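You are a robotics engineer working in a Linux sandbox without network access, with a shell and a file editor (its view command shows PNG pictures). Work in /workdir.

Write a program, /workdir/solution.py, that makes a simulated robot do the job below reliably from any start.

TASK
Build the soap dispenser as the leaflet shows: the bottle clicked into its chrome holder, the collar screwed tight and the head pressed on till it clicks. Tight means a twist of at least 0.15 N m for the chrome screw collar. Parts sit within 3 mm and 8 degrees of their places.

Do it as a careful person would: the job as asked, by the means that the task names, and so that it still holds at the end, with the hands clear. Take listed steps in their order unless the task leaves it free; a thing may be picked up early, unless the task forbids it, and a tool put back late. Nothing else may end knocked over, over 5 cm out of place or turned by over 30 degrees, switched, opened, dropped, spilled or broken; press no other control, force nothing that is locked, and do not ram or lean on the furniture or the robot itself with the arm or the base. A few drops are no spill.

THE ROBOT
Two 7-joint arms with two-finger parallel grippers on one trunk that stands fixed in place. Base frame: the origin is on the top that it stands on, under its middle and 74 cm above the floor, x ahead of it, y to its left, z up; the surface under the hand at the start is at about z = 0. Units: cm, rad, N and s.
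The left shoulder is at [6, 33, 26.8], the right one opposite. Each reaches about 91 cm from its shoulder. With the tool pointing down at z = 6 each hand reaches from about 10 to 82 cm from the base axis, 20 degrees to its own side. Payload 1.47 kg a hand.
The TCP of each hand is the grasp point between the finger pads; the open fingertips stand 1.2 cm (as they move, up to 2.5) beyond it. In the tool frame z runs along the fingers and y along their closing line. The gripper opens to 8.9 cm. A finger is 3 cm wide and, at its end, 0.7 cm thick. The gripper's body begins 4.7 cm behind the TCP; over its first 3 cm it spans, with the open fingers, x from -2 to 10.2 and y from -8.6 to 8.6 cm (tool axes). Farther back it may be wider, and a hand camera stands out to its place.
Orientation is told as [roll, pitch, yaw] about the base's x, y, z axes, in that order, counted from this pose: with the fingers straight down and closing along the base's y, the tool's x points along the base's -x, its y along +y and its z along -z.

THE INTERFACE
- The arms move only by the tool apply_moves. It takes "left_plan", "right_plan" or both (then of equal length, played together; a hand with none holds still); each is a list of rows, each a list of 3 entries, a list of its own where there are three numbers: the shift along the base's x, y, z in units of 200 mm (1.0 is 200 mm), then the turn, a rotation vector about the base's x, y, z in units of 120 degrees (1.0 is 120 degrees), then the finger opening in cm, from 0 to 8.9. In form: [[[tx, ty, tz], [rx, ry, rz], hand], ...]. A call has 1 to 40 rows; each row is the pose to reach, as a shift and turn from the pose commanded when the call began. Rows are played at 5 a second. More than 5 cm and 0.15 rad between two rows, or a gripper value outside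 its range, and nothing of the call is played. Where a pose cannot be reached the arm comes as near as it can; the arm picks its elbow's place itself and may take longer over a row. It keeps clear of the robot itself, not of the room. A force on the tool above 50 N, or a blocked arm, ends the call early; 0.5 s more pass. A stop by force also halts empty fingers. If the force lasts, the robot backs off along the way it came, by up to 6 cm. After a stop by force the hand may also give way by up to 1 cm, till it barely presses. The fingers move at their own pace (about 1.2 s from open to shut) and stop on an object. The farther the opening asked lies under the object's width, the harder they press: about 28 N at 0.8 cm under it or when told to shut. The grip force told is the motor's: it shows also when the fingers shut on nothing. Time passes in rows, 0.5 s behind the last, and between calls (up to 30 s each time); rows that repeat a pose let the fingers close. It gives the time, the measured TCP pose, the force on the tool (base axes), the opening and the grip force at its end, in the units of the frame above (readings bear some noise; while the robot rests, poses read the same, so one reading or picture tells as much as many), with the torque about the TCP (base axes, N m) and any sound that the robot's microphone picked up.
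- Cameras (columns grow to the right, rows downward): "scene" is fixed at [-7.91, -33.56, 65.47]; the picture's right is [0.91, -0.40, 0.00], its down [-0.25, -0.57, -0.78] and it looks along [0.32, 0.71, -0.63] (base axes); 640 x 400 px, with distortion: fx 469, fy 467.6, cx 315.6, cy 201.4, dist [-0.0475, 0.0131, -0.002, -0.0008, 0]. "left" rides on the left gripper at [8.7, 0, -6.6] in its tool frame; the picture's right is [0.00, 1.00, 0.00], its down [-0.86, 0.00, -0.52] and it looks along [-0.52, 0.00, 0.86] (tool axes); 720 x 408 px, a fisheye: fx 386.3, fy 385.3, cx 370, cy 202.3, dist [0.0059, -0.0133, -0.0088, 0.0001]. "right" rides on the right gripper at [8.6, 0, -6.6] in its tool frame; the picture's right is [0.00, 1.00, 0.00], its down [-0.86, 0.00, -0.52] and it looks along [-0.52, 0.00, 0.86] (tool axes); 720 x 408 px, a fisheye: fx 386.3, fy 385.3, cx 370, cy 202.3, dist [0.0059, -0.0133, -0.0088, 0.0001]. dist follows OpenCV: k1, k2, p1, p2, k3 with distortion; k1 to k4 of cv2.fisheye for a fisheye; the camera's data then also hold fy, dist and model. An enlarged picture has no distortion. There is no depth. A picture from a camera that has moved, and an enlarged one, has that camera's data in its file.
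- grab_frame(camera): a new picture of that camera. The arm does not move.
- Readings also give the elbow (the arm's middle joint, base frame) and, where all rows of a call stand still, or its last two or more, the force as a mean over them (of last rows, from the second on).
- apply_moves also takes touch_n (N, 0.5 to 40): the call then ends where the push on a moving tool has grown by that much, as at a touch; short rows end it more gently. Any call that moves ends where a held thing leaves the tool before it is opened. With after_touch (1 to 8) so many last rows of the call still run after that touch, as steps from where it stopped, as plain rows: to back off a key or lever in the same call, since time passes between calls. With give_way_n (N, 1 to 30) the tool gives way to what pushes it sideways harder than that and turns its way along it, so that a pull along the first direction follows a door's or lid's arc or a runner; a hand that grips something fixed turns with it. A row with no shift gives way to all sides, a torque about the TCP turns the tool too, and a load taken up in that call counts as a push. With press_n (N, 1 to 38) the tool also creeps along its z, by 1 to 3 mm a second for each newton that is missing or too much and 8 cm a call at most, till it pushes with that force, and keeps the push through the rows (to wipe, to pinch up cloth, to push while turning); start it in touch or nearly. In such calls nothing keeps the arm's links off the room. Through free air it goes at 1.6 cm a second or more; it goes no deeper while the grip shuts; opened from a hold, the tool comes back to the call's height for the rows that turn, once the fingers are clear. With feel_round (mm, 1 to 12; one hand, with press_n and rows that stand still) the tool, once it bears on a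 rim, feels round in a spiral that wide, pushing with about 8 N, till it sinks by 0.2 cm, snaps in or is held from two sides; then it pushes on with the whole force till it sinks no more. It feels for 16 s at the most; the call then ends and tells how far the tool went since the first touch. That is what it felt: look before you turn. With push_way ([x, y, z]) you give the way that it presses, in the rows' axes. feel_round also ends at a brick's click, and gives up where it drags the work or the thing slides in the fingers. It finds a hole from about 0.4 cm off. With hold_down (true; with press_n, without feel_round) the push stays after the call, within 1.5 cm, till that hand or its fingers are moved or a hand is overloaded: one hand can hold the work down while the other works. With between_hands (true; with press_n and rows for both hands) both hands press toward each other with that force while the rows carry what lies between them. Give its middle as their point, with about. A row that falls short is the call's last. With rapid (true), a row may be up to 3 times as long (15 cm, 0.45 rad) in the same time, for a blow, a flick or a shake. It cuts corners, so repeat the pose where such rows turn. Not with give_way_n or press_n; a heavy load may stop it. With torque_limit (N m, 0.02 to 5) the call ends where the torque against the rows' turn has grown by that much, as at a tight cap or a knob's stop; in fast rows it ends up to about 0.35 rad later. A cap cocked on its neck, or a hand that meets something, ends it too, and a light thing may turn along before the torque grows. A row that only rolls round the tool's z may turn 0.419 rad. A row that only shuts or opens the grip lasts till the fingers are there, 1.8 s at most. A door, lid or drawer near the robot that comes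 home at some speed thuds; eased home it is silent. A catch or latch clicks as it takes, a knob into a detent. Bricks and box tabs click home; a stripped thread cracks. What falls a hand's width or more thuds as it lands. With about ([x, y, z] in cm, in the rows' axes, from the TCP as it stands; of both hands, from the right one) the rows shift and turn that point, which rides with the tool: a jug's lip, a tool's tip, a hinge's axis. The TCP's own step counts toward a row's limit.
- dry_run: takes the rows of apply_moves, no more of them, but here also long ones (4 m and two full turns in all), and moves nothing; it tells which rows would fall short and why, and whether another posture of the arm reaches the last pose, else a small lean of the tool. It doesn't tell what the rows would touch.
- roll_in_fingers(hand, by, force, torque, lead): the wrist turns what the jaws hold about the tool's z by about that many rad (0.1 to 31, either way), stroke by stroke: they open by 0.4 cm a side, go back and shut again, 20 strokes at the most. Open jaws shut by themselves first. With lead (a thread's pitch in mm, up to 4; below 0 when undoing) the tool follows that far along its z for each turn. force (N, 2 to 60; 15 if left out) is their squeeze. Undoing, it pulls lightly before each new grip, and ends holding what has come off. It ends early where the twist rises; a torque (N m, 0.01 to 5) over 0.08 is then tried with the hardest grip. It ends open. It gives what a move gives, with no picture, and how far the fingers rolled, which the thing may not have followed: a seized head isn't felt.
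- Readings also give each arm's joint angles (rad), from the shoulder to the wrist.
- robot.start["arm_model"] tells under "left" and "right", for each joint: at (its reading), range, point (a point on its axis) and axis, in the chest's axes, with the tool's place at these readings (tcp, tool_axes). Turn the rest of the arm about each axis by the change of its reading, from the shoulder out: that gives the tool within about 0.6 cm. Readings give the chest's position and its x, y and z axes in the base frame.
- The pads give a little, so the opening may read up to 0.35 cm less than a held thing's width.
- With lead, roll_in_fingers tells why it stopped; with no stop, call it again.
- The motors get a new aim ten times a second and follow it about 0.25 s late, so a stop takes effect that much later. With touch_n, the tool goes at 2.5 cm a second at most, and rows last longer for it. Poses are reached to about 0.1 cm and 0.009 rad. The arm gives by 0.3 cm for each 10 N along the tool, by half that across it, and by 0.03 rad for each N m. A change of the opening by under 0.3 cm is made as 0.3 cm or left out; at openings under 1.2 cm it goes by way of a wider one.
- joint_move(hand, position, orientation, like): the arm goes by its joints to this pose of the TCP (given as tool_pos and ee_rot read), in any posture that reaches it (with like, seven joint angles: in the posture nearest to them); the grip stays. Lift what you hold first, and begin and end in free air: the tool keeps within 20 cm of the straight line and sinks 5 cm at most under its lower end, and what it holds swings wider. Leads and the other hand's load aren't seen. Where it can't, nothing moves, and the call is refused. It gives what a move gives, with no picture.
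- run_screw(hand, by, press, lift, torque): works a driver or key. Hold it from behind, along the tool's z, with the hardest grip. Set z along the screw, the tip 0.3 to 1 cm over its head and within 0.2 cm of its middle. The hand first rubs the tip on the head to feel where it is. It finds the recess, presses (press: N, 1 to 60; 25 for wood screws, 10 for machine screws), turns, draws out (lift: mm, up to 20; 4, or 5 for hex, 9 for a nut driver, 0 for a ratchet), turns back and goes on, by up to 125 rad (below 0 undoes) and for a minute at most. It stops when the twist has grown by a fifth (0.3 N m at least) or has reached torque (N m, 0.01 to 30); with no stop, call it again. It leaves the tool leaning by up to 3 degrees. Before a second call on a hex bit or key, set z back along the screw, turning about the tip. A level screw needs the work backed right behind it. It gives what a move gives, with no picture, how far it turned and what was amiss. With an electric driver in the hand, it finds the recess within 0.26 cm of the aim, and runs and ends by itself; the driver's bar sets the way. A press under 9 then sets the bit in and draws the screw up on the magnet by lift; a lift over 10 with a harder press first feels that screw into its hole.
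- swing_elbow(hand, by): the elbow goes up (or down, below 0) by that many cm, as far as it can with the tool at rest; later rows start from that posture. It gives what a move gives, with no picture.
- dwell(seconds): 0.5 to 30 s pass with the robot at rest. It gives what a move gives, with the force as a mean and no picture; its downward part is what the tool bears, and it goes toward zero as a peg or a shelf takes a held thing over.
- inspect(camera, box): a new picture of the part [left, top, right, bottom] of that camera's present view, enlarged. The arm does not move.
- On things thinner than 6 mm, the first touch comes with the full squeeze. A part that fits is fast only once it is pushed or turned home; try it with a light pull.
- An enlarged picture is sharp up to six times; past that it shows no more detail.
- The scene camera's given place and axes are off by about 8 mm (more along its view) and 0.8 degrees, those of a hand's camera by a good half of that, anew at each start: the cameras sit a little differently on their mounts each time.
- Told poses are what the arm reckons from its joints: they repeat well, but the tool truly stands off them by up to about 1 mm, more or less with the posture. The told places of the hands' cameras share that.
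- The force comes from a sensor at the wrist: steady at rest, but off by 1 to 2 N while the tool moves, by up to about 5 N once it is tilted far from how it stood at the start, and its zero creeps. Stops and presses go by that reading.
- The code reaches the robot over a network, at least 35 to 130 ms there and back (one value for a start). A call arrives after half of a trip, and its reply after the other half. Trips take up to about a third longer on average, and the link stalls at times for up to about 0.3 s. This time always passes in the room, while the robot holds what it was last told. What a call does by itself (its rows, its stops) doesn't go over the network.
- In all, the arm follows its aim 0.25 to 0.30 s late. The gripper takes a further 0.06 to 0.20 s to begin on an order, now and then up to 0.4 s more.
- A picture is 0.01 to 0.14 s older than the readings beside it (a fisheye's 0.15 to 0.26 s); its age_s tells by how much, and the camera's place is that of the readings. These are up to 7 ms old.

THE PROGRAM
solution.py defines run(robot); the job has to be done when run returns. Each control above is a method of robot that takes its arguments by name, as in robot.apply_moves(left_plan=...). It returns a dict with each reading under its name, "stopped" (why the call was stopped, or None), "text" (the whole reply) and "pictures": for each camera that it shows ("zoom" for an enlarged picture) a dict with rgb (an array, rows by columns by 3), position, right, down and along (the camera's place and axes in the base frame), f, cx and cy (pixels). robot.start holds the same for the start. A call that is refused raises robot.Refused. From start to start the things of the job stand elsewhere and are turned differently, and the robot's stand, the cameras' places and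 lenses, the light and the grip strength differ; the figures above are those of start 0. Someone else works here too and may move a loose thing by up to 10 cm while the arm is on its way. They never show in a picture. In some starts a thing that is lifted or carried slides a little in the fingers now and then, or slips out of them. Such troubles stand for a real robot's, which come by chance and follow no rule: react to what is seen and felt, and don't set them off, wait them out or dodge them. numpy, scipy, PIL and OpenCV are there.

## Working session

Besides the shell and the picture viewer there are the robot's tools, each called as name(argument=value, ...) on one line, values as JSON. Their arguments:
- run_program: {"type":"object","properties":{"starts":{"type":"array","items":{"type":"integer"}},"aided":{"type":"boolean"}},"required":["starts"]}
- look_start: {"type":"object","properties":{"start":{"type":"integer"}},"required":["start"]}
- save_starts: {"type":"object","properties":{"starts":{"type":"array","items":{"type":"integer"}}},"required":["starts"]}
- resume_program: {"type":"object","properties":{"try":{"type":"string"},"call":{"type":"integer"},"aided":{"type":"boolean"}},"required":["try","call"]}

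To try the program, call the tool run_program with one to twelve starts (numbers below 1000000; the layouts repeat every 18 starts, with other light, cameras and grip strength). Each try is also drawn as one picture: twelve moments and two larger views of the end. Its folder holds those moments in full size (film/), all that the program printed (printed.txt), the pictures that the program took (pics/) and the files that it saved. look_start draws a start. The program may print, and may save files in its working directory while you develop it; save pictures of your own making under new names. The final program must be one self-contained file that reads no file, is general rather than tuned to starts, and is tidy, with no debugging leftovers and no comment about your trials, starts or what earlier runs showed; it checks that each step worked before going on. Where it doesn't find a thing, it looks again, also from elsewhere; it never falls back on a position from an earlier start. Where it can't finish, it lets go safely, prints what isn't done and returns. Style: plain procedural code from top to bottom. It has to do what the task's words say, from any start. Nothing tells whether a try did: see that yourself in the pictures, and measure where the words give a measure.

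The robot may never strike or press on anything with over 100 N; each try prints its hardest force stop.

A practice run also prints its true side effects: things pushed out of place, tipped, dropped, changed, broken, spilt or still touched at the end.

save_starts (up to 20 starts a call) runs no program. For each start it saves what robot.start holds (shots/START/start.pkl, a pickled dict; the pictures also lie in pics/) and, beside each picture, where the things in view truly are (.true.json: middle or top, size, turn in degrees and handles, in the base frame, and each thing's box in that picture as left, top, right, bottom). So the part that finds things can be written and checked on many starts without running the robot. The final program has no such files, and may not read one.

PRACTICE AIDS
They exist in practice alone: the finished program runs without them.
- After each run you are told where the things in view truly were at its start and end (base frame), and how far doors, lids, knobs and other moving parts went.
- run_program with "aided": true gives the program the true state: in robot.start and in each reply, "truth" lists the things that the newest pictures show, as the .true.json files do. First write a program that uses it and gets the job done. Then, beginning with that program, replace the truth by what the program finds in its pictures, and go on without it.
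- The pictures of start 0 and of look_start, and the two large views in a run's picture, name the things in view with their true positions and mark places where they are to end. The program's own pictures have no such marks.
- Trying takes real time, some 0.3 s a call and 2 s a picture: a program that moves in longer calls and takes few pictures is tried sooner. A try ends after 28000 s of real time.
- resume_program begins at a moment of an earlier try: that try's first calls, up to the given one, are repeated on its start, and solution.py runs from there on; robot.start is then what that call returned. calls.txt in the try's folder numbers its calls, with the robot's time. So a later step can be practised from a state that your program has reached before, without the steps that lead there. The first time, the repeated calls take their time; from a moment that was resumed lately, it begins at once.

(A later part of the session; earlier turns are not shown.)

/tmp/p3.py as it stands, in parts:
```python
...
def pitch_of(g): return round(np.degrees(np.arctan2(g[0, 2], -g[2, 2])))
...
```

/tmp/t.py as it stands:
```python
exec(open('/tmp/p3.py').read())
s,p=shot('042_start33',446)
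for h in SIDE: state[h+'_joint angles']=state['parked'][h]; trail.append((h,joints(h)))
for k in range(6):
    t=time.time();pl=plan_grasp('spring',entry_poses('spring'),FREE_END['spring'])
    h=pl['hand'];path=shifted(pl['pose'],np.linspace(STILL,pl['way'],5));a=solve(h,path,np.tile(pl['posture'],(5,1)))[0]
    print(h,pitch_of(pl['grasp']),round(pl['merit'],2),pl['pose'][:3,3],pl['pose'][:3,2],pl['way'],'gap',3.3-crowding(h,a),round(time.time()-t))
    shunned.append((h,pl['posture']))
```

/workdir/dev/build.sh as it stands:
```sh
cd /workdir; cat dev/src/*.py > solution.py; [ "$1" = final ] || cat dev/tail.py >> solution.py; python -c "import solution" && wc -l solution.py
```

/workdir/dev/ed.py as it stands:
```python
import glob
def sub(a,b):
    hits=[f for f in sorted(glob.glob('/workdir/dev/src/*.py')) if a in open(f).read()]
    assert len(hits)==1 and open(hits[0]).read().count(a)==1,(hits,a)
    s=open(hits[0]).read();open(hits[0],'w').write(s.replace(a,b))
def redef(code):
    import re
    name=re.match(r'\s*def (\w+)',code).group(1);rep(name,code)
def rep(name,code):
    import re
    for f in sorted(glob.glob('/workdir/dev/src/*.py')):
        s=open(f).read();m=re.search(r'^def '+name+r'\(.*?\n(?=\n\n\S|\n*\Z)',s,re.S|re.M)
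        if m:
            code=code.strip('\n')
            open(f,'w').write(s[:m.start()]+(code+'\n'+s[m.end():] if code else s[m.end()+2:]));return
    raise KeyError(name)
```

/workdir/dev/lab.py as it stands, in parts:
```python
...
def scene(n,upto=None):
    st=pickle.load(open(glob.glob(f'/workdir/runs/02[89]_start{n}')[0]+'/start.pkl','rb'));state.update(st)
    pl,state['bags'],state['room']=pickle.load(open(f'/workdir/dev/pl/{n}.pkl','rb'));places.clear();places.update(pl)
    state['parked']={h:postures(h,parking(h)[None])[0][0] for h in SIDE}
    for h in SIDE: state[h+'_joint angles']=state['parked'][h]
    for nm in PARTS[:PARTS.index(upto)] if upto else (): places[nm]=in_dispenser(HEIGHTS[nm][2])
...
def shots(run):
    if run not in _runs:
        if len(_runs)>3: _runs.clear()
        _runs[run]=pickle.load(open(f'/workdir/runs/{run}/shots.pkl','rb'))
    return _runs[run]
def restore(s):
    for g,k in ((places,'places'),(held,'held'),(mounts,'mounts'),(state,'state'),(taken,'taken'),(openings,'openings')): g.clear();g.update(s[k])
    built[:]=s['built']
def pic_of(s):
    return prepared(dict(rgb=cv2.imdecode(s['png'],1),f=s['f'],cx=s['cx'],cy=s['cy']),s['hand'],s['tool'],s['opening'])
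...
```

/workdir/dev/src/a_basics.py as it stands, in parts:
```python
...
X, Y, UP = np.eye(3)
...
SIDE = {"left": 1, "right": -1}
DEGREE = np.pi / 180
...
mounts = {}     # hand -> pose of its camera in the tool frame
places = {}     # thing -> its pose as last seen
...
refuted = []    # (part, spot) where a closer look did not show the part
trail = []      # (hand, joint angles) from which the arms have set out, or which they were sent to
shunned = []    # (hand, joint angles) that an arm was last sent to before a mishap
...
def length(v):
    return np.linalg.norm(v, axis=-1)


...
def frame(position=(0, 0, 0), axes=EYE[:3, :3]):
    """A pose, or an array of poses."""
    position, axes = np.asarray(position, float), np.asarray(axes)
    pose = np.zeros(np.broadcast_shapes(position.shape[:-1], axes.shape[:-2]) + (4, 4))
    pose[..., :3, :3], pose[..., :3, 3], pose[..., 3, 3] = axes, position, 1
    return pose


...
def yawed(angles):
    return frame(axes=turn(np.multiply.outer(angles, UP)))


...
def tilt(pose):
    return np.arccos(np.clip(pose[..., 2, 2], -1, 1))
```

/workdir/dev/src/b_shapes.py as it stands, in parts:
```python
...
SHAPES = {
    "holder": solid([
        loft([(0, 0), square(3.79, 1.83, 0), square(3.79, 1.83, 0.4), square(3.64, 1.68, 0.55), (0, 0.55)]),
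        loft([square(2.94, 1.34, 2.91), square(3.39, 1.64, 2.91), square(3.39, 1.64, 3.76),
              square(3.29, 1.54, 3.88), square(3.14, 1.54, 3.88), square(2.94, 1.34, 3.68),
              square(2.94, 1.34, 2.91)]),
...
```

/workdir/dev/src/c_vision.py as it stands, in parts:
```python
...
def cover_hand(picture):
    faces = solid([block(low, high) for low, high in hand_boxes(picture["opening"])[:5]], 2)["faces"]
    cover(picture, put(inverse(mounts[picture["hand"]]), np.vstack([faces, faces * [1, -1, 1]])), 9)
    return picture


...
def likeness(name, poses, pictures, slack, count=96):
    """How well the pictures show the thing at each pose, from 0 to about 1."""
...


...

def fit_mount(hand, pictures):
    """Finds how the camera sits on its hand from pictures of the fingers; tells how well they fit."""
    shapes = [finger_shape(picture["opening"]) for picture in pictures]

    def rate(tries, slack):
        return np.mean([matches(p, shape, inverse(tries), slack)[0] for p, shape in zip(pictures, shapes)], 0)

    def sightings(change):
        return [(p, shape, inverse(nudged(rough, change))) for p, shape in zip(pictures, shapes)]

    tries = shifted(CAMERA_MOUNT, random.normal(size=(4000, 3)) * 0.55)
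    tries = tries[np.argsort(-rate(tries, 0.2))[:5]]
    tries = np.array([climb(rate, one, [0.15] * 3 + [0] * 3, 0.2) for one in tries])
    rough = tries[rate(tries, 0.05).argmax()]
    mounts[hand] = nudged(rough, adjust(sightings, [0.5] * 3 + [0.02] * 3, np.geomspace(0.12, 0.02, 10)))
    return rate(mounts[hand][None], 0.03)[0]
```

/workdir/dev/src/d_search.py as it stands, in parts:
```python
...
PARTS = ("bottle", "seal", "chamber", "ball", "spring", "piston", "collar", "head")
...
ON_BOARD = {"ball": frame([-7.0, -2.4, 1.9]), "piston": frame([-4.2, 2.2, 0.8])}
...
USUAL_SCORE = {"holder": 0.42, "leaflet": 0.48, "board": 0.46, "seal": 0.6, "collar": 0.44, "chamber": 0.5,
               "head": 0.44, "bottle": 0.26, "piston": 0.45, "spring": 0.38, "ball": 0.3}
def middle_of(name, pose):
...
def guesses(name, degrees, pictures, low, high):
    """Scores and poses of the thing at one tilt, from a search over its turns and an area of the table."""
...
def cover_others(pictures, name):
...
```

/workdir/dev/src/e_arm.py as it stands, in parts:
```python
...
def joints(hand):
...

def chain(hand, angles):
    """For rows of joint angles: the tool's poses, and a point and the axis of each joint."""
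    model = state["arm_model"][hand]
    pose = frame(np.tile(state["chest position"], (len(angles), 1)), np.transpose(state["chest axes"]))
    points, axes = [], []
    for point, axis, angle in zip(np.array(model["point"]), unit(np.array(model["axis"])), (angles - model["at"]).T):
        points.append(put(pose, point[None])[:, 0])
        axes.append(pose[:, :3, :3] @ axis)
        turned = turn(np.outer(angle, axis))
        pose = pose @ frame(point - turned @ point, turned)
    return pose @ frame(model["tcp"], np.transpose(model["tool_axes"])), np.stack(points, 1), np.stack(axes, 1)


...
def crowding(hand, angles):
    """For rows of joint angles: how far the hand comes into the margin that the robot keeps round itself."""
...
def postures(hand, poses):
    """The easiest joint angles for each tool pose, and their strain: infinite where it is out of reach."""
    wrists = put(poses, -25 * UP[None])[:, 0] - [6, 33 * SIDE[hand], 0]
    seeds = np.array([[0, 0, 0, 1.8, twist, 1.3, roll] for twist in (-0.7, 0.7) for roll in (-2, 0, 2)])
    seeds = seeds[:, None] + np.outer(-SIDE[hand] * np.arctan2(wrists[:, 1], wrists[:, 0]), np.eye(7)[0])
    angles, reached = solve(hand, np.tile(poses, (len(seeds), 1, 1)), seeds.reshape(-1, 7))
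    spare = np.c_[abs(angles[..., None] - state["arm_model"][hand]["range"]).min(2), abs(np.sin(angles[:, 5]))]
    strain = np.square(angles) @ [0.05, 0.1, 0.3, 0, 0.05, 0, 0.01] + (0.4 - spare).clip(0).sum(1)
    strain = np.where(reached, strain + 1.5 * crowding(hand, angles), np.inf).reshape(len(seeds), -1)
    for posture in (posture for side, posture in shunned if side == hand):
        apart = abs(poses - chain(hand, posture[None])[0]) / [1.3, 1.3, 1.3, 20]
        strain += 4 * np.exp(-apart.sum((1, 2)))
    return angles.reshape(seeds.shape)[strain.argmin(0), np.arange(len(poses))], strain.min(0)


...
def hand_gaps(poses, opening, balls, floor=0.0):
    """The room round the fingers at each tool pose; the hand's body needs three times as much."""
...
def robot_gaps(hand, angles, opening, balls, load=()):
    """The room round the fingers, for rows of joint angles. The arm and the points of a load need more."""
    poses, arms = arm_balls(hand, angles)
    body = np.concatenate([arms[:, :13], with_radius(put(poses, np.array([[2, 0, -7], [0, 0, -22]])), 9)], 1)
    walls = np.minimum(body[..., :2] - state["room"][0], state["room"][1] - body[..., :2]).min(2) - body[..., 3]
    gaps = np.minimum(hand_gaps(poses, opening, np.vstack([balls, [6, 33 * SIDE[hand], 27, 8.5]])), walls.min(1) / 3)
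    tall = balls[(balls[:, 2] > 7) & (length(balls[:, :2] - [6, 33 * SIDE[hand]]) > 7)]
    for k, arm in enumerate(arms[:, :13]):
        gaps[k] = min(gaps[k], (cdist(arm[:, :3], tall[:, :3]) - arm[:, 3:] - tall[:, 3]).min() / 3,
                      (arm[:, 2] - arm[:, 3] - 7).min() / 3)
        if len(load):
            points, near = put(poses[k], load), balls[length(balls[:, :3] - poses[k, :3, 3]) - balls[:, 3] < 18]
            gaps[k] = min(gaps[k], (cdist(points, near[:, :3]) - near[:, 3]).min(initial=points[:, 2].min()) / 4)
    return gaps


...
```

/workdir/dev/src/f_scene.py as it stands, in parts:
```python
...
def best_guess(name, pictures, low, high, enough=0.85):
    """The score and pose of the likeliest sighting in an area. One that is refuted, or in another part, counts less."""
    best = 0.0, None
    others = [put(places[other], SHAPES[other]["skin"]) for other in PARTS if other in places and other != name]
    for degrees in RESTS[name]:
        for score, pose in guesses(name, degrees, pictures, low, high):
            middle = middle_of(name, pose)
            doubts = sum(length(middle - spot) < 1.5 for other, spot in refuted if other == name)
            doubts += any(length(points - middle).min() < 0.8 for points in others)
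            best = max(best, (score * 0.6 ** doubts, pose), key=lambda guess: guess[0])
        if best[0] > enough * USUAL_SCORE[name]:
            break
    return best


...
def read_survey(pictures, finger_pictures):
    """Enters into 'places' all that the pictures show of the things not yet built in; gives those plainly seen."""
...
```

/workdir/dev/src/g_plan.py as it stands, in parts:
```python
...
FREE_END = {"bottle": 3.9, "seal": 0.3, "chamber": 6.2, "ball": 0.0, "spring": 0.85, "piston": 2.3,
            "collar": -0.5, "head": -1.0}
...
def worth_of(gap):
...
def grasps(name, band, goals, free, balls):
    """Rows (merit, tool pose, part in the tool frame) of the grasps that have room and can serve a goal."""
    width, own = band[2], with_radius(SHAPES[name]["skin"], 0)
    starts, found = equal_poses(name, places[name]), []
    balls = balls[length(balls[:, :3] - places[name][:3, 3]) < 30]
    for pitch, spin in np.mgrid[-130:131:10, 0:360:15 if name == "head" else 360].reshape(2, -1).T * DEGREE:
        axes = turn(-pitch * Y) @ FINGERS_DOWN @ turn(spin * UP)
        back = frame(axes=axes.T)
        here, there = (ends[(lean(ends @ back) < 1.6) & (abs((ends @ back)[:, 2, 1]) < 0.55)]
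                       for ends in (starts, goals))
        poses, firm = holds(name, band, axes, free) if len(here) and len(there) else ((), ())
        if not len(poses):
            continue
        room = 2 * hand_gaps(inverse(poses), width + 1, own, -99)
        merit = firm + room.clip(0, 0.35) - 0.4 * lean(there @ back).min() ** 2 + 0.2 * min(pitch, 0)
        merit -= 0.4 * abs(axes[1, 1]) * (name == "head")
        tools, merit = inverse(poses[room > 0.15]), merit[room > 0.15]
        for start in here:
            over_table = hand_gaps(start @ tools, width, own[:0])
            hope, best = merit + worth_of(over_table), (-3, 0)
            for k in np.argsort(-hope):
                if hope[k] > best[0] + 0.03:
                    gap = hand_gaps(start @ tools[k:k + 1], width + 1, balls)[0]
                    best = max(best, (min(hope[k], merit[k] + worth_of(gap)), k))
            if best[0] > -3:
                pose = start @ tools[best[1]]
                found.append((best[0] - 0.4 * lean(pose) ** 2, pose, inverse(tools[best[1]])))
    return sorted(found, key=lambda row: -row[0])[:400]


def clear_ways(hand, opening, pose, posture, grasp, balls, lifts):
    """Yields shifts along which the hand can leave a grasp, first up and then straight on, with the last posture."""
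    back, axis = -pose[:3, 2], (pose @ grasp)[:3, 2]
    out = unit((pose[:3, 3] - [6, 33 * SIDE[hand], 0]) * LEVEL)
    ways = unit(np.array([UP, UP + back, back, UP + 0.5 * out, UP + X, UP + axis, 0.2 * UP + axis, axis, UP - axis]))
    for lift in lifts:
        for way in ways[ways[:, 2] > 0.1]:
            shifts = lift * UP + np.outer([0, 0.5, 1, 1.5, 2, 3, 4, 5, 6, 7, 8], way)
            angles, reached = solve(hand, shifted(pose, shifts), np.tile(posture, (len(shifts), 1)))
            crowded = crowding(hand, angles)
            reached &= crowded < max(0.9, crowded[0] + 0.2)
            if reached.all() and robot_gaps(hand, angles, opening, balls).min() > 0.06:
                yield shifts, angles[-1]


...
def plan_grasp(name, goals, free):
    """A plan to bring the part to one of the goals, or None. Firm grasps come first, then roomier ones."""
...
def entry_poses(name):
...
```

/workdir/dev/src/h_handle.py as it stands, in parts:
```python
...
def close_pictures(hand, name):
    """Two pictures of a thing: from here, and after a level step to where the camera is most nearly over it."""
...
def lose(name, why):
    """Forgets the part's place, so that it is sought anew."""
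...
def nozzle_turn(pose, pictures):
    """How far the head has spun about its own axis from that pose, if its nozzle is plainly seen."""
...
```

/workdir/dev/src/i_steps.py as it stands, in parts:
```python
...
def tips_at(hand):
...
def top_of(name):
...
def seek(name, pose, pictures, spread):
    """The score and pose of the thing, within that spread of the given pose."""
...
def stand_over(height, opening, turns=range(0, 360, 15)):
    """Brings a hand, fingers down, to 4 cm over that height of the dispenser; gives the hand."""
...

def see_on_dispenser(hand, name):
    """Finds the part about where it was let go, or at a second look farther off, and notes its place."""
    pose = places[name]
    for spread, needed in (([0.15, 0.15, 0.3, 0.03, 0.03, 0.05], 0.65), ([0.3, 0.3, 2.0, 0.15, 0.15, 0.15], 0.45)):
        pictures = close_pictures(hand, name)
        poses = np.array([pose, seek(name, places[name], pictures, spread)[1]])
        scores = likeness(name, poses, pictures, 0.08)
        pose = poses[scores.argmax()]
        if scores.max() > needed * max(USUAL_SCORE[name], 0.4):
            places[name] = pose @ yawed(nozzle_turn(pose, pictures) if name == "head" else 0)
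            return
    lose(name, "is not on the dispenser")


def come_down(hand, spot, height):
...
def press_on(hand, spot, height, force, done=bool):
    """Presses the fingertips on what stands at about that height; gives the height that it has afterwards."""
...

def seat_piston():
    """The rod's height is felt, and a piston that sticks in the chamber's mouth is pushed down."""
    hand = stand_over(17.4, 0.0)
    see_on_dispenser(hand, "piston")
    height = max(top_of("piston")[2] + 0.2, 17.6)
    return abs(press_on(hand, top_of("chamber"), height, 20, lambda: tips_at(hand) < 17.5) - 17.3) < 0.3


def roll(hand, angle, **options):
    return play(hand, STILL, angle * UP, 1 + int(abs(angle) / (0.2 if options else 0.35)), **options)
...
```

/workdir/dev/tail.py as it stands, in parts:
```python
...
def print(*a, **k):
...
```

```bash
cd /workdir; cat > /tmp/e4.py <<'EOF'
exec(open('/workdir/dev/ed.py').read())
rep('crowding','')
sub('strain + 1.5 * crowding(hand, angles), np.inf','strain, np.inf')
sub('''            crowded = crowding(hand, angles)
            reached &= crowded < max(0.9, crowded[0] + 0.2)
''','')
sub('''def chain(hand, angles):''','''# balls (x, y, z, radius) round the feet and shoulders of the arms, which the robot keeps its hands out of
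KEEP_OUT = np.array([[6, y, z, 8.6] for y in (-33, 33) for z in (6, 27)])


def chain(hand, angles):''')
sub('np.vstack([balls, [6, 33 * SIDE[hand], 27, 8.5]])','np.vstack([balls, KEEP_OUT])')
sub('balls = balls[length(balls[:, :3] - places[name][:3, 3]) < 30]','balls = np.vstack([balls[length(balls[:, :3] - places[name][:3, 3]) < 30], KEEP_OUT])')
sub('''                    gap = hand_gaps(start @ tools[k:k + 1], width + 1, balls)[0]
                    best = max(best, (min(hope[k], merit[k] + worth_of(gap)), k))''','''                    wide, shut = (hand_gaps(start @ tools[k:k + 1], width + play, balls)[0] for play in (1, 0))
                    best = max(best, (min(hope[k], merit[k] + worth_of(min(wide, shut + 0.1))), k))''')
sub('for play in (1, 0))','for more in (1, 0))');sub('width + play, balls','width + more, balls')
import re
s=open('/workdir/dev/src/i_steps.py').read();code=re.search(r'^def seek\(.*?\n(?=\n\n\S)',s,re.S|re.M).group(0)
rep('seek','')
sub('def fit_mount(hand',code+'\n\ndef fit_mount(hand')
sub('''        for score, pose in guesses(name, degrees, pictures, low, high):
''','''        found = guesses(name, degrees, pictures, low, high)
        if name in ON_BOARD and "board" in places:
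            found += [seek(name, places["board"] @ ON_BOARD[name], pictures, spread)
                      for spread in ([0.2, 0.2, 0, 0, 0, 0], [0.1 * SHAPES[name]["height"]] * 2 + [0.1, 0.2, 0.2, 0])]
        for score, pose in found:
''')
redef('''
def see_on_dispenser(hand, name):
    """Finds the part about where it was let go, or at a second look farther off, and notes its place."""
    pose, best = places[name], 0.0
    for spread, needed in (([0.15, 0.15, 0.3, 0.03, 0.03, 0.05], 0.65), ([0.3, 0.3, 2.0, 0.15, 0.15, 0.15], 0.45)):
        pictures = close_pictures(hand, name)
        poses = np.array([pose, seek(name, places[name], pictures, spread)[1]])
        scores = likeness(name, poses, pictures, 0.08)
        pose, best = poses[scores.argmax()], max(best, scores.max())
        if best > needed * max(USUAL_SCORE[name], 0.4):
            places[name] = pose @ yawed(nozzle_turn(pose, pictures) if name == "head" else 0)
            return
    lose(name, "is not on the dispenser")
''')
redef('''
def seat_piston():
    """The rod's height is felt, and a piston that sticks in the chamber's mouth is pushed down."""
    hand = stand_over(17.4, 0.0)
    top = press_on(hand, top_of("chamber"), 17.6, 20, lambda: tips_at(hand) < 17.5)
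    if top < 17.0:
        lose("piston", "is not in the chamber")
    return top < 17.6
''')
EOF
python /tmp/e4.py; bash dev/build.sh; sed -i "s/,'gap',3.3-crowding(h,a)/,'tip',np.array([length(put(T,2.707*UP[None])[0]-[6,-33,4.879])-9.759 for T in path]).round(2)/" /tmp/t.py; python /tmp/t.py; grep -h "press_on top 17\|press_on top 16" runs/04[0-3]*/log.txt | awk '{print $4}' | sort | tr '\n' ' '; cat > /tmp/t2.py <<'EOF'
exec(open('/workdir/dev/lab.py').read())
run='043_start84'
for n in (559,660,729):
    S=[s for s in shots(run) if s['n']<=n][-6:];restore(S[-1]);refuted[:]=S[-1]['refuted'];P=[cover_hand(pic_of(s)) for s in S]
    r=read_survey(P,[]);print(r,'piston' in places and (middle_of('piston',places['piston']),tilt(places['piston'])/DEGREE),refuted)
    places.pop('piston',0)
    for s in [s for s in shots(run) if n<s['n']<n+45 and 'comb_table' in s['who']][2:6]:
        p=[cover_hand(pic_of(s))];cover_others(p,'piston');c=(s['tool']@mounts[s['hand']]@frame(29*UP))[:2,3];sc,pose=best_guess('piston',p,c-18,c+18);print('  comb',c,round(sc,2),pose is not None and (middle_of('piston',pose),tilt(pose)/DEGREE))
EOF
python /tmp/t2.py | cut -c1-260
```

```text
2157 solution.py
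left -10 1.33 [ 16.998 -30.748   3.675] [-0.168 -0.045 -0.985] [0.673 0.18  7.97 ] tip [1.67 1.33 1.35 1.72 2.41] 12
right -30 1.0 [ 16.46  -30.892   3.785] [-0.483 -0.129 -0.866] [2.    0.536 7.727] tip [0.18 0.19 0.6  1.36 2.41] 11
left -20 0.98 [ 16.389 -31.121   3.773] [-0.342 -0.    -0.94 ] [1.389 0.    7.878] tip [0.56 0.37 0.58 1.15 2.04] 12
left 40 0.61 [ 16.688 -30.831   3.754] [-0.621 -0.166 -0.766] [2.643 0.708 7.518] tip [-0.05  0.18  0.79  1.72  2.9 ] 12
left -10 0.59 [ 16.839 -30.408   3.577] [-0.15  -0.087 -0.985] [1.203 0.695 7.878] tip [1.65 1.45 1.6  2.09 2.89] 12
right -30 0.38 [ 16.46  -30.892   3.785] [-0.483 -0.129 -0.866] [2.    0.536 7.727] tip [0.18 0.19 0.6  1.36 2.41] 11
16.76 17.32 17.33 17.34 17.35 17.36 17.36 17.36 17.37 17.37 17.37 17.38 17.38 17.38 17.38 17.38 17.38 17.38 17.38 17.39 17.40 17.40 17.41 17.43 17.43 17.47 17.48 17.48 17.49 {'board', 'collar', 'head'} (array([ 20.663, -25.574,   4.179]), np.float64(27.63519384601797)) [('piston', array([ 20.986, -27.297,   4.2  ]))]
  comb [33.021 13.951] 0.11 (array([28.157,  8.712,  0.669]), np.float64(94.00000000017036))
  comb [11.246 13.817] 0.11 (array([ 0.054, 27.787,  0.669]), np.float64(94.00000000030835))
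  comb [ 34.146 -30.177] 0.17 (array([ 19.151, -25.849,   1.823]), np.float64(93.33019563055872))
  comb [ 11.532 -29.372] 0.24 (array([ 16.045, -38.179,   0.669]), np.float64(93.99999999988749))
{'board', 'collar', 'head'} False [('piston', array([ 20.986, -27.297,   4.2  ])), ('piston', array([31.627, 51.979,  0.669]))]
  comb [30.038 12.12 ] 0.13 (array([27.198, 13.037,  0.669]), np.float64(93.99999999964284))
  comb [ 7.049 12.205] 0.09 (array([13.901, 29.478,  0.669]), np.float64(94.00000000050481))
  comb [ 34.385 -33.447] 0.23 (array([ 18.631, -25.768,   2.148]), np.float64(93.06518965383566))
  comb [  9.857 -28.75 ] 0.21 (array([ 20.473, -26.049,   4.14 ]), np.float64(23.825031348537095))
{'board', 'collar', 'head'} (array([ 20.661, -25.674,   4.226]), np.float64(26.863150609701503)) [('piston', array([ 20.986, -27.297,   4.2  ])), ('piston', array([31.627, 51.979,  0.669])), ('piston', array([ 32.829, -69.351,   0.669]))]
  comb [29.882 11.434] 0.1 (array([27.539, 13.176,  0.669]), np.float64(93.99999999769891))
  comb [12.904 14.332] 0.0 False
  comb [ 33.861 -33.226] 0.17 (array([ 20.25 , -25.914,   4.108]), np.float64(24.1354758208295))
  comb [ 10.923 -30.258] 0.22 (array([ 20.49, -26.04,   4.3 ]), np.float64(25.148072109303058))
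```

```bash
cd /workdir; cat /tmp/both.sh; cat > /tmp/p6.py <<'EOF'
exec(open('/tmp/p3.py').read())
for n in map(int,sys.argv[1:]):
    out=[]
    for nm in PARTS:
        scene(n,nm);trail[:]=[(h,joints(h)) for h in SIDE];shunned.clear();t=time.time()
        pl=plan_grasp(nm,entry_poses(nm),FREE_END[nm])
        out.append(f"{nm[:4]} "+(f"{pl['hand'][0]}{pitch_of(pl['grasp'])} {pl['merit']:.1f}"+(f" z{pl['pose'][2,3]:.2f}" if nm=='ball' else '') if pl else 'NONE')+(f" ({time.time()-t:.0f}s)" if time.time()-t>25 else ''))
    print(n,' | '.join(out),flush=True)
EOF
export OMP_NUM_THREADS=1 OPENBLAS_NUM_THREADS=1; (python /tmp/p6.py 0 1 2 3 4 5 6 7 8 > /tmp/o1.txt 2>&1 &  python /tmp/p6.py 9 10 11 12 13 14 15 16 17 > /tmp/o2.txt 2>&1; wait); cat /tmp/o1.txt /tmp/o2.txt
```

```text
export OMP_NUM_THREADS=1 OPENBLAS_NUM_THREADS=1
python $1 0 1 2 3 4 5 6 7 8 > /tmp/o1 2>&1 & python $1 9 10 11 12 13 14 15 16 17 > /tmp/o2 2>&1; wait; tail -qn ${2:-12} /tmp/o1 /tmp/o2
0 bott l60 1.5 | seal r0 1.9 | cham NONE | ball r0 1.6 z4.58 | spri r0 1.6 | pist r0 2.2 | coll l0 1.8 | head l-10 2.1 (26s)
1 bott l60 1.6 | seal l0 2.0 | cham NONE | ball r0 1.7 z4.58 | spri l-90 -0.0 | pist r10 2.2 | coll l0 1.9 | head l0 2.2
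2 bott NONE | seal l0 1.8 | cham r80 1.1 | ball r0 1.6 z4.58 | spri l10 1.5 | pist r0 2.2 | coll l-20 1.5 | head r-10 1.9 (29s)
3 bott r-50 1.5 | seal r0 2.0 | cham r50 0.7 | ball l20 1.2 z4.80 | spri r0 1.7 | pist l10 2.2 | coll r0 1.8 | head l0 2.2
4 bott l50 1.6 | seal r0 2.0 | cham NONE | ball r-20 1.4 z4.84 | spri l0 1.7 | pist r10 2.1 | coll l0 1.8 | head r0 2.2
5 bott r70 1.5 | seal l0 2.0 | cham l70 1.4 | ball r0 1.7 z4.58 | spri l-10 1.5 | pist r0 2.2 | coll r0 1.8 | head r-30 1.3
6 bott r-50 1.5 | seal l0 2.0 | cham r70 1.3 | ball l0 1.6 z4.58 | spri r0 1.7 | pist l10 2.2 | coll l0 1.9 | head l20 1.7 (34s)
7 bott r70 1.5 | seal l0 2.0 | cham l80 1.3 | ball l0 1.6 z4.58 | spri r-30 1.2 | pist l0 2.2 | coll r0 1.8 | head r0 2.2
8 bott l60 1.6 | seal l0 2.0 | cham r80 1.1 | ball l0 1.7 z4.58 | spri r0 1.6 | pist l0 2.3 | coll l0 1.9 | head r0 2.2
9 bott l50 1.6 | seal l0 1.9 | cham l60 0.7 | ball r0 1.6 z4.58 | spri r0 1.7 | pist r0 2.2 | coll l0 1.9 | head r-10 1.8
10 bott l50 1.5 | seal r0 2.0 | cham r80 0.0 | ball l0 1.6 z4.58 | spri l0 1.7 | pist l10 2.2 | coll r0 1.9 | head r0 2.2
11 bott l70 1.5 | seal l0 2.0 | cham r70 1.3 | ball l0 1.6 z4.58 | spri r20 1.4 | pist l10 2.2 | coll r0 1.8 | head l-20 1.7 (37s)
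12 bott r70 1.5 | seal r0 2.0 | cham l70 1.3 | ball l0 1.6 z4.58 | spri NONE (45s) | pist l0 2.2 | coll r0 1.8 | head r0 1.9 (34s)
13 bott r60 1.6 | seal r0 2.0 | cham r70 1.4 | ball l0 1.6 z4.58 | spri l0 1.7 | pist r10 2.2 | coll l0 1.9 | head l-10 1.7
14 bott l50 1.7 | seal r0 2.0 | cham NONE | ball l0 1.7 z4.58 | spri l0 1.7 | pist l0 2.2 | coll l0 1.8 | head l0 2.2
15 bott NONE | seal r0 2.0 | cham r70 1.4 | ball r0 1.6 z4.58 | spri l-10 1.4 | pist l10 2.2 | coll r0 1.9 | head r0 2.3
16 bott r60 0.8 | seal l0 1.7 | cham NONE | ball l0 1.7 z4.58 | spri r0 1.7 | pist l0 2.2 | coll r0 1.8 | head r-20 1.5 (36s)
17 bott r60 1.5 | seal l0 2.0 | cham l70 1.4 | ball l0 1.7 z4.58 | spri r0 1.7 | pist l0 2.3 | coll r0 1.8 | head l0 2.2
```

run_program(starts=[74,75,78,79,82,83,85,86,89,87,102], aided=true)

```text
start 74: the program ran to its end; ended at 901 s after 771 calls; force stops 0; side effects: none; picture: runs/044_start74/film.png
truly, at the start (base frame, cm): blue neck seal middle [31.8, 38.0, 0.5], turned 35.0 degrees; white pump chamber middle [31.3, 16.8, 1.0], turned -66.0 degrees; steel valve ball middle [18.3, 3.8, 2.5], turned -110.0 degrees; steel pump spring middle [13.3, -11.2, 2.1], turned -146.0 degrees; green pump piston middle [21.6, -0.5, 4.2], turned -110.0 degrees; frosted square bottle middle [25.8, 56.6, 2.9], turned 61.0 degrees; chrome screw collar middle [4.7, 18.1, 1.7], turned 142.0 degrees; chrome pump head middle [13.7, 14.1, 1.4], turned -136.0 degrees; leaflet middle [50.5, 27.2, 13.3], turned -91.0 degrees; wash bag middle [38.5, 74.1, 6.3], turned -6.0 degrees; pump parts board middle [18.1, -3.6, 4.4], turned -110.0 degrees; wash bag middle [38.4, -31.8, 6.3], turned 6.0 degrees
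truly, at the end (base frame, cm): blue neck seal middle [19.9, 21.0, 11.8], turned -25.0 degrees; white pump chamber middle [19.9, 21.0, 7.0], turned -38.0 degrees; steel valve ball middle [19.9, 21.0, 8.7], turned 174.0 degrees; green pump piston middle [19.9, 21.0, 14.0], turned 178.0 degrees; frosted square bottle middle [19.9, 21.0, 6.2], turned 0.0 degrees; chrome screw collar middle [19.9, 21.0, 12.0], turned -178.0 degrees; chrome pump head middle [18.3, 21.1, 17.8], turned -91.0 degrees; wash bag middle [38.4, -31.8, 6.3], turned 6.0 degrees
The dispenser is built.

start 75: the program ran to its end; ended at 833 s after 652 calls; force stops 0; side effects: none; picture: runs/044_start75/film.png
truly, at the start (base frame, cm): blue neck seal middle [33.0, -8.4, 0.5], turned -1.0 degrees; white pump chamber middle [23.4, -11.7, 0.9], turned 47.0 degrees; steel valve ball middle [18.0, -37.7, 2.5], turned -62.0 degrees; steel pump spring middle [19.7, -2.8, 1.3], turned -49.0 degrees; green pump piston middle [23.3, -38.0, 4.2], turned -62.0 degrees; frosted square bottle middle [35.6, -21.8, 2.9], turned -60.0 degrees; chrome screw collar middle [29.8, 18.6, 1.7], turned 14.0 degrees; chrome pump head middle [28.4, -30.5, 1.4], turned -88.0 degrees; leaflet middle [55.0, -15.1, 13.3], turned -90.0 degrees; wash bag middle [38.4, -71.8, 6.3], turned 6.0 degrees; pump parts board middle [23.4, -42.8, 4.4], turned -62.0 degrees; wash bag middle [38.5, 34.1, 6.3], turned -6.0 degrees
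truly, at the end (base frame, cm): blue neck seal middle [19.9, -19.0, 11.8], turned -4.0 degrees; white pump chamber middle [19.9, -19.0, 7.0], turned -150.0 degrees; steel pump spring middle [19.9, -19.0, 9.8], turned -62.0 degrees; green pump piston middle [19.9, -19.0, 14.0], turned -36.0 degrees; frosted square bottle middle [19.9, -19.0, 6.2], turned -3.0 degrees; chrome screw collar middle [19.9, -19.0, 12.0], turned 6.0 degrees; chrome pump head middle [18.2, -19.1, 17.8], turned -91.0 degrees; wash bag middle [38.5, 34.1, 6.3], turned -6.0 degrees; pump parts board middle [23.4, -42.8, 4.4], turned -62.0 degrees
The dispenser is built.

start 78: the program ran to its end; ended at 873 s after 692 calls; force stops 0; side effects: none; picture: runs/044_start78/film.png
truly, at the start (base frame, cm): blue neck seal middle [28.2, -0.1, 0.5], turned -139.0 degrees; white pump chamber middle [41.0, -41.1, 1.0], turned -145.0 degrees; steel valve ball middle [17.4, -21.7, 2.5], turned -83.0 degrees; steel pump spring middle [27.0, -46.1, 1.3], turned 43.0 degrees; green pump piston middle [22.3, -24.0, 4.2], turned -83.0 degrees; frosted square bottle middle [12.4, 10.8, 2.9], turned -42.0 degrees; chrome screw collar middle [27.2, 8.2, 1.7], turned -31.0 degrees; chrome pump head middle [12.6, -2.3, 1.4], turned -66.0 degrees; leaflet middle [50.5, -1.6, 13.3], turned -90.0 degrees; wash bag middle [38.4, -61.8, 6.3], turned 6.0 degrees
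truly, at the end (base frame, cm): blue neck seal middle [20.0, -9.0, 11.7], turned -155.0 degrees; white pump chamber middle [20.0, -9.0, 7.0], turned -117.0 degrees; steel valve ball middle [20.0, -9.0, 8.7], turned 12.0 degrees; steel pump spring middle [20.0, -9.0, 9.8], turned 115.0 degrees; green pump piston middle [20.0, -9.0, 14.0], turned -85.0 degrees; frosted square bottle middle [20.0, -8.9, 6.2], turned 0.0 degrees; chrome screw collar middle [20.0, -8.9, 12.0], turned -52.0 degrees; chrome pump head middle [18.4, -9.0, 17.8], turned -91.0 degrees; wash bag middle [38.5, 44.1, 6.3], turned -6.0 degrees; wash bag middle [38.4, -61.8, 6.3], turned 6.0 degrees
The dispenser is built.

start 79: the program ran to its end; ended at 882 s after 732 calls; force stops 0; side effects: none; picture: runs/044_start79/film.png
truly, at the start (base frame, cm): blue neck seal middle [38.4, 14.5, 0.5], turned -30.0 degrees; white pump chamber middle [23.8, 0.7, 1.0], turned 109.0 degrees; steel valve ball middle [10.6, -7.5, 2.5], turned -50.0 degrees; steel pump spring middle [8.0, 4.1, 1.3], turned -145.0 degrees; green pump piston middle [16.0, -6.7, 4.2], turned -50.0 degrees; frosted square bottle middle [31.5, 30.8, 2.9], turned -162.0 degrees; chrome screw collar middle [15.9, 22.0, 1.7], turned 84.0 degrees; chrome pump head middle [28.2, 16.6, 1.4], turned -13.0 degrees; leaflet middle [54.6, 10.8, 13.3], turned -93.0 degrees; wash bag middle [38.5, 64.1, 6.3], turned -6.0 degrees
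truly, at the end (base frame, cm): blue neck seal middle [19.9, 11.0, 11.8], turned -46.0 degrees; white pump chamber middle [19.9, 10.9, 7.0], turned 129.0 degrees; steel valve ball middle [19.9, 10.9, 8.7], turned 38.0 degrees; steel pump spring middle [19.9, 10.9, 9.8], turned 177.0 degrees; green pump piston middle [19.9, 10.9, 14.0], turned -36.0 degrees; frosted square bottle middle [19.9, 10.9, 6.2], turned 0.0 degrees; chrome screw collar middle [19.9, 10.9, 12.0], turned 112.0 degrees; chrome pump head middle [18.2, 10.9, 17.8], turned -91.0 degrees; wash bag middle [38.4, -41.8, 6.3], turned 6.0 degrees
The dispenser is built.

start 82: the program ran to its end; ended at 801 s after 662 calls; force stops 0; side effects: none; picture: runs/044_start82/film.png
truly, at the start (base frame, cm): blue neck seal middle [27.5, -8.0, 0.5], turned -19.0 degrees; white pump chamber middle [17.5, -37.8, 1.0], turned 165.0 degrees; steel valve ball middle [28.6, -31.3, 2.5], turned -95.0 degrees; steel pump spring middle [16.4, -18.7, 1.3], turned -139.0 degrees; green pump piston middle [32.9, -34.5, 4.2], turned -95.0 degrees; frosted square bottle middle [38.2, 12.0, 2.9], turned 57.0 degrees; chrome screw collar middle [24.4, 12.5, 1.7], turned -99.0 degrees; chrome pump head middle [42.1, -49.2, 1.4], turned 94.0 degrees; pump parts board middle [30.3, -38.5, 4.4], turned -95.0 degrees; leaflet middle [62.4, -32.0, 13.3], turned -99.0 degrees; wash bag middle [48.4, -71.8, 6.3], turned 6.0 degrees; wash bag middle [48.5, 34.1, 6.3], turned -6.0 degrees
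truly, at the end (base frame, cm): blue neck seal middle [30.0, -19.0, 11.8], turned -40.0 degrees; white pump chamber middle [30.0, -19.0, 7.0], turned -164.0 degrees; steel valve ball middle [30.0, -19.0, 8.7], turned -115.0 degrees; steel pump spring middle [30.0, -19.0, 9.8], turned -77.0 degrees; green pump piston middle [30.0, -19.0, 14.0], turned -40.0 degrees; frosted square bottle middle [30.0, -19.0, 6.2], turned -4.0 degrees; chrome screw collar middle [30.0, -19.0, 12.0], turned -140.0 degrees; chrome pump head middle [28.3, -19.0, 17.8], turned -90.0 degrees; pump parts board middle [30.3, -38.5, 4.4], turned -95.0 degrees
The dispenser is built.

start 83: the program ran to its end; ended at 983 s after 694 calls; force stops 0; side effects: none; picture: runs/044_start83/film.png
truly, at the start (base frame, cm): blue neck seal middle [21.4, 2.4, 0.5], turned -105.0 degrees; white pump chamber middle [30.4, -20.2, 0.9], turned -156.0 degrees; steel valve ball middle [20.2, -23.3, 2.5], turned -92.0 degrees; steel pump spring middle [5.1, -17.7, 1.3], turned -22.0 degrees; green pump piston middle [24.7, -26.3, 4.2], turned -92.0 degrees; frosted square bottle middle [10.7, -6.4, 2.9], turned -119.0 degrees; chrome screw collar middle [27.7, 10.5, 1.7], turned 28.0 degrees; chrome pump head middle [18.8, -15.6, 1.4], turned 85.0 degrees; leaflet middle [53.4, -3.3, 13.3], turned -93.0 degrees; wash bag middle [38.4, -61.8, 6.3], turned 6.0 degrees; pump parts board middle [22.4, -30.4, 4.4], turned -92.0 degrees
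truly, at the end (base frame, cm): blue neck seal middle [20.0, -9.1, 11.7], turned -105.0 degrees; white pump chamber middle [20.0, -9.1, 7.0], turned 20.0 degrees; steel valve ball middle [20.0, -9.1, 8.7], turned -83.0 degrees; green pump piston middle [20.0, -9.0, 14.0], turned -78.0 degrees; frosted square bottle middle [20.0, -9.0, 6.2], turned 90.0 degrees; chrome screw collar middle [20.0, -9.0, 12.0], turned 20.0 degrees; chrome pump head middle [18.4, -9.0, 17.9], turned -90.0 degrees; wash bag middle [38.5, 44.1, 6.3], turned -6.0 degrees; wash bag middle [38.4, -61.8, 6.3], turned 6.0 degrees
Mishap: the hand has stopped short of the head
Mishap: the hand has stopped short of the head
The dispenser is built.

start 85: the program ran to its end; ended at 746 s after 613 calls; force stops 0; side effects: none; picture: runs/044_start85/film.png
truly, at the start (base frame, cm): blue neck seal middle [44.9, -19.1, 0.5], turned 166.0 degrees; white pump chamber middle [40.9, -53.8, 1.0], turned 88.0 degrees; steel valve ball middle [29.6, -32.0, 2.5], turned -90.0 degrees; steel pump spring middle [15.5, -16.1, 1.3], turned 60.0 degrees; green pump piston middle [34.2, -34.8, 4.2], turned -90.0 degrees; frosted square bottle middle [43.9, -32.4, 2.9], turned -80.0 degrees; chrome screw collar middle [37.5, 12.3, 1.7], turned 46.0 degrees; chrome pump head middle [20.0, -35.8, 1.4], turned -1.0 degrees; leaflet middle [63.2, -11.5, 13.3], turned -86.0 degrees; pump parts board middle [32.0, -39.0, 4.4], turned -90.0 degrees; wash bag middle [48.4, -71.8, 6.3], turned 6.0 degrees; wash bag middle [48.5, 34.1, 6.3], turned -6.0 degrees
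truly, at the end (base frame, cm): blue neck seal middle [30.1, -19.0, 11.8], turned -180.0 degrees; white pump chamber middle [30.1, -18.9, 7.0], turned -16.0 degrees; steel valve ball middle [30.1, -18.9, 8.7], turned -89.0 degrees; steel pump spring middle [30.1, -19.0, 9.8], turned 74.0 degrees; green pump piston middle [30.1, -19.0, 14.0], turned -46.0 degrees; frosted square bottle middle [30.1, -19.0, 6.2], turned 90.0 degrees; chrome screw collar middle [30.1, -19.0, 12.0], turned -2.0 degrees; chrome pump head middle [28.4, -19.0, 17.8], turned -90.0 degrees; pump parts board middle [32.0, -39.0, 4.4], turned -90.0 degrees
The dispenser is built.

start 86: the program ran to its end; ended at 960 s after 731 calls; force stops 0; side effects: none; picture: runs/044_start86/film.png
truly, at the start (base frame, cm): blue neck seal middle [23.5, 15.3, 0.5], turned -152.0 degrees; white pump chamber middle [25.1, -21.5, 1.8], turned 24.0 degrees; steel valve ball middle [18.8, -13.2, 2.5], turned -57.0 degrees; steel pump spring middle [36.1, 12.9, 1.3], turned 99.0 degrees; green pump piston middle [24.2, -13.1, 4.2], turned -57.0 degrees; frosted square bottle middle [21.0, 24.0, 2.9], turned -23.0 degrees; chrome screw collar middle [31.0, 36.3, 1.7], turned -125.0 degrees; chrome pump head middle [40.0, 19.4, 1.4], turned 9.0 degrees; leaflet middle [58.0, 5.2, 13.3], turned -86.0 degrees; pump parts board middle [24.6, -17.8, 4.4], turned -57.0 degrees; wash bag middle [43.5, 59.1, 6.3], turned -6.0 degrees
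truly, at the end (base frame, cm): blue neck seal middle [24.9, 6.0, 11.7], turned -156.0 degrees; white pump chamber middle [24.9, 6.0, 7.0], turned -58.0 degrees; steel valve ball middle [24.9, 6.0, 8.7], turned -19.0 degrees; steel pump spring middle [24.9, 6.0, 9.8], turned 89.0 degrees; green pump piston middle [25.0, 6.0, 14.0], turned -46.0 degrees; frosted square bottle middle [25.0, 6.0, 6.2], turned -4.0 degrees; chrome screw collar middle [25.0, 6.0, 12.0], turned 165.0 degrees; chrome pump head middle [23.3, 6.0, 17.8], turned -91.0 degrees; wash bag middle [43.4, -46.8, 6.3], turned 6.0 degrees; wash bag middle [43.5, 59.1, 6.3], turned -6.0 degrees
The dispenser is built.

start 89: the program ran to its end; ended at 806 s after 641 calls; force stops 0; side effects: none; picture: runs/044_start89/film.png
truly, at the start (base frame, cm): blue neck seal middle [44.2, 13.5, 0.5], turned 166.0 degrees; white pump chamber middle [17.3, -7.3, 1.0], turned 5.0 degrees; steel valve ball middle [39.0, 2.4, 2.5], turned -90.0 degrees; steel pump spring middle [17.8, 8.2, 1.3], turned -69.0 degrees; green pump piston middle [43.6, -0.4, 4.2], turned -90.0 degrees; frosted square bottle middle [21.6, 21.9, 2.9], turned 53.0 degrees; chrome screw collar middle [20.4, 32.8, 1.7], turned 158.0 degrees; chrome pump head middle [38.3, 20.2, 1.4], turned -113.0 degrees; pump parts board middle [41.3, -4.6, 4.4], turned -90.0 degrees; leaflet middle [62.1, 13.2, 13.3], turned -85.0 degrees; wash bag middle [48.4, -41.8, 6.3], turned 6.0 degrees; wash bag middle [48.5, 64.1, 6.3], turned -6.0 degrees
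truly, at the end (base frame, cm): blue neck seal middle [30.0, 11.0, 11.7], turned 147.0 degrees; white pump chamber middle [30.0, 11.0, 7.0], turned -69.0 degrees; steel valve ball middle [30.0, 11.0, 8.7], turned -103.0 degrees; steel pump spring middle [30.1, 11.0, 9.8], turned -96.0 degrees; green pump piston middle [30.0, 11.0, 14.0], turned -78.0 degrees; frosted square bottle middle [30.0, 11.0, 6.2], turned -4.0 degrees; chrome screw collar middle [30.0, 11.0, 12.0], turned 160.0 degrees; chrome pump head middle [28.3, 11.0, 17.8], turned -91.0 degrees; wash bag middle [48.4, -41.8, 6.3], turned 6.0 degrees
The dispenser is built.

start 87: the program ran to its end; ended at 894 s after 750 calls; force stops 0; side effects: none; picture: runs/044_start87/film.png
truly, at the start (base frame, cm): blue neck seal middle [30.5, -6.0, 0.5], turned -176.0 degrees; white pump chamber middle [49.7, -42.4, 1.0], turned -34.0 degrees; steel valve ball middle [27.6, -33.7, 2.5], turned -84.0 degrees; steel pump spring middle [15.8, -31.1, 1.3], turned -63.0 degrees; green pump piston middle [32.5, -35.9, 4.2], turned -84.0 degrees; frosted square bottle middle [14.6, -10.1, 2.9], turned -178.0 degrees; chrome screw collar middle [48.5, -11.2, 1.7], turned -8.0 degrees; chrome pump head middle [44.8, -25.7, 1.4], turned -121.0 degrees; leaflet middle [64.0, -8.2, 13.3], turned -86.0 degrees; pump parts board middle [30.8, -40.3, 4.4], turned -84.0 degrees; wash bag middle [48.4, -71.8, 6.3], turned 6.0 degrees; wash bag middle [48.5, 34.1, 6.3], turned -6.0 degrees
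truly, at the end (base frame, cm): blue neck seal middle [29.9, -19.0, 11.8], turned 166.0 degrees; white pump chamber middle [30.0, -19.0, 7.0], turned -133.0 degrees; steel valve ball middle [30.0, -19.0, 8.7], turned -68.0 degrees; green pump piston middle [29.9, -19.0, 14.0], turned -88.0 degrees; frosted square bottle middle [30.0, -19.0, 6.2], turned -3.0 degrees; chrome screw collar middle [30.0, -19.0, 12.0], turned -28.0 degrees; chrome pump head middle [28.3, -19.0, 17.8], turned -89.0 degrees; pump parts board middle [30.9, -40.4, 4.4], turned -84.0 degrees
The dispenser is built.

start 102: the program ran to its end; ended at 941 s after 741 calls; force stops 0; side effects: none; picture: runs/044_start102/film.png
truly, at the start (base frame, cm): blue neck seal middle [9.8, 18.1, 0.5], turned -52.0 degrees; white pump chamber middle [31.2, -23.3, 1.0], turned -23.0 degrees; steel valve ball middle [16.2, -25.0, 2.5], turned -92.0 degrees; steel pump spring middle [19.8, -8.8, 1.8], turned 120.0 degrees; green pump piston middle [20.8, -27.9, 4.2], turned -92.0 degrees; frosted square bottle middle [14.8, 6.4, 2.9], turned 70.0 degrees; chrome screw collar middle [28.1, 12.8, 1.7], turned 114.0 degrees; chrome pump head middle [10.6, -8.5, 1.4], turned 130.0 degrees; leaflet middle [53.9, -19.0, 13.3], turned -84.0 degrees; pump parts board middle [18.4, -32.1, 4.4], turned -92.0 degrees; wash bag middle [38.4, -61.8, 6.3], turned 6.0 degrees; wash bag middle [38.5, 44.1, 6.3], turned -6.0 degrees
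truly, at the end (base frame, cm): blue neck seal middle [19.9, -9.0, 11.8], turned -126.0 degrees; white pump chamber middle [19.9, -9.0, 7.0], turned -81.0 degrees; steel valve ball middle [19.9, -9.0, 8.7], turned -16.0 degrees; steel pump spring middle [20.0, -8.9, 9.8], turned 120.0 degrees; green pump piston middle [20.0, -9.0, 14.0], turned -136.0 degrees; frosted square bottle middle [20.0, -9.0, 6.2], turned 0.0 degrees; chrome screw collar middle [20.0, -9.0, 12.0], turned 92.0 degrees; chrome pump head middle [18.3, -9.1, 17.8], turned -85.0 degrees; wash bag middle [38.5, 44.1, 6.3], turned -6.0 degrees; wash bag middle [38.4, -61.8, 6.3], turned 6.0 degrees
The dispenser is built.
```

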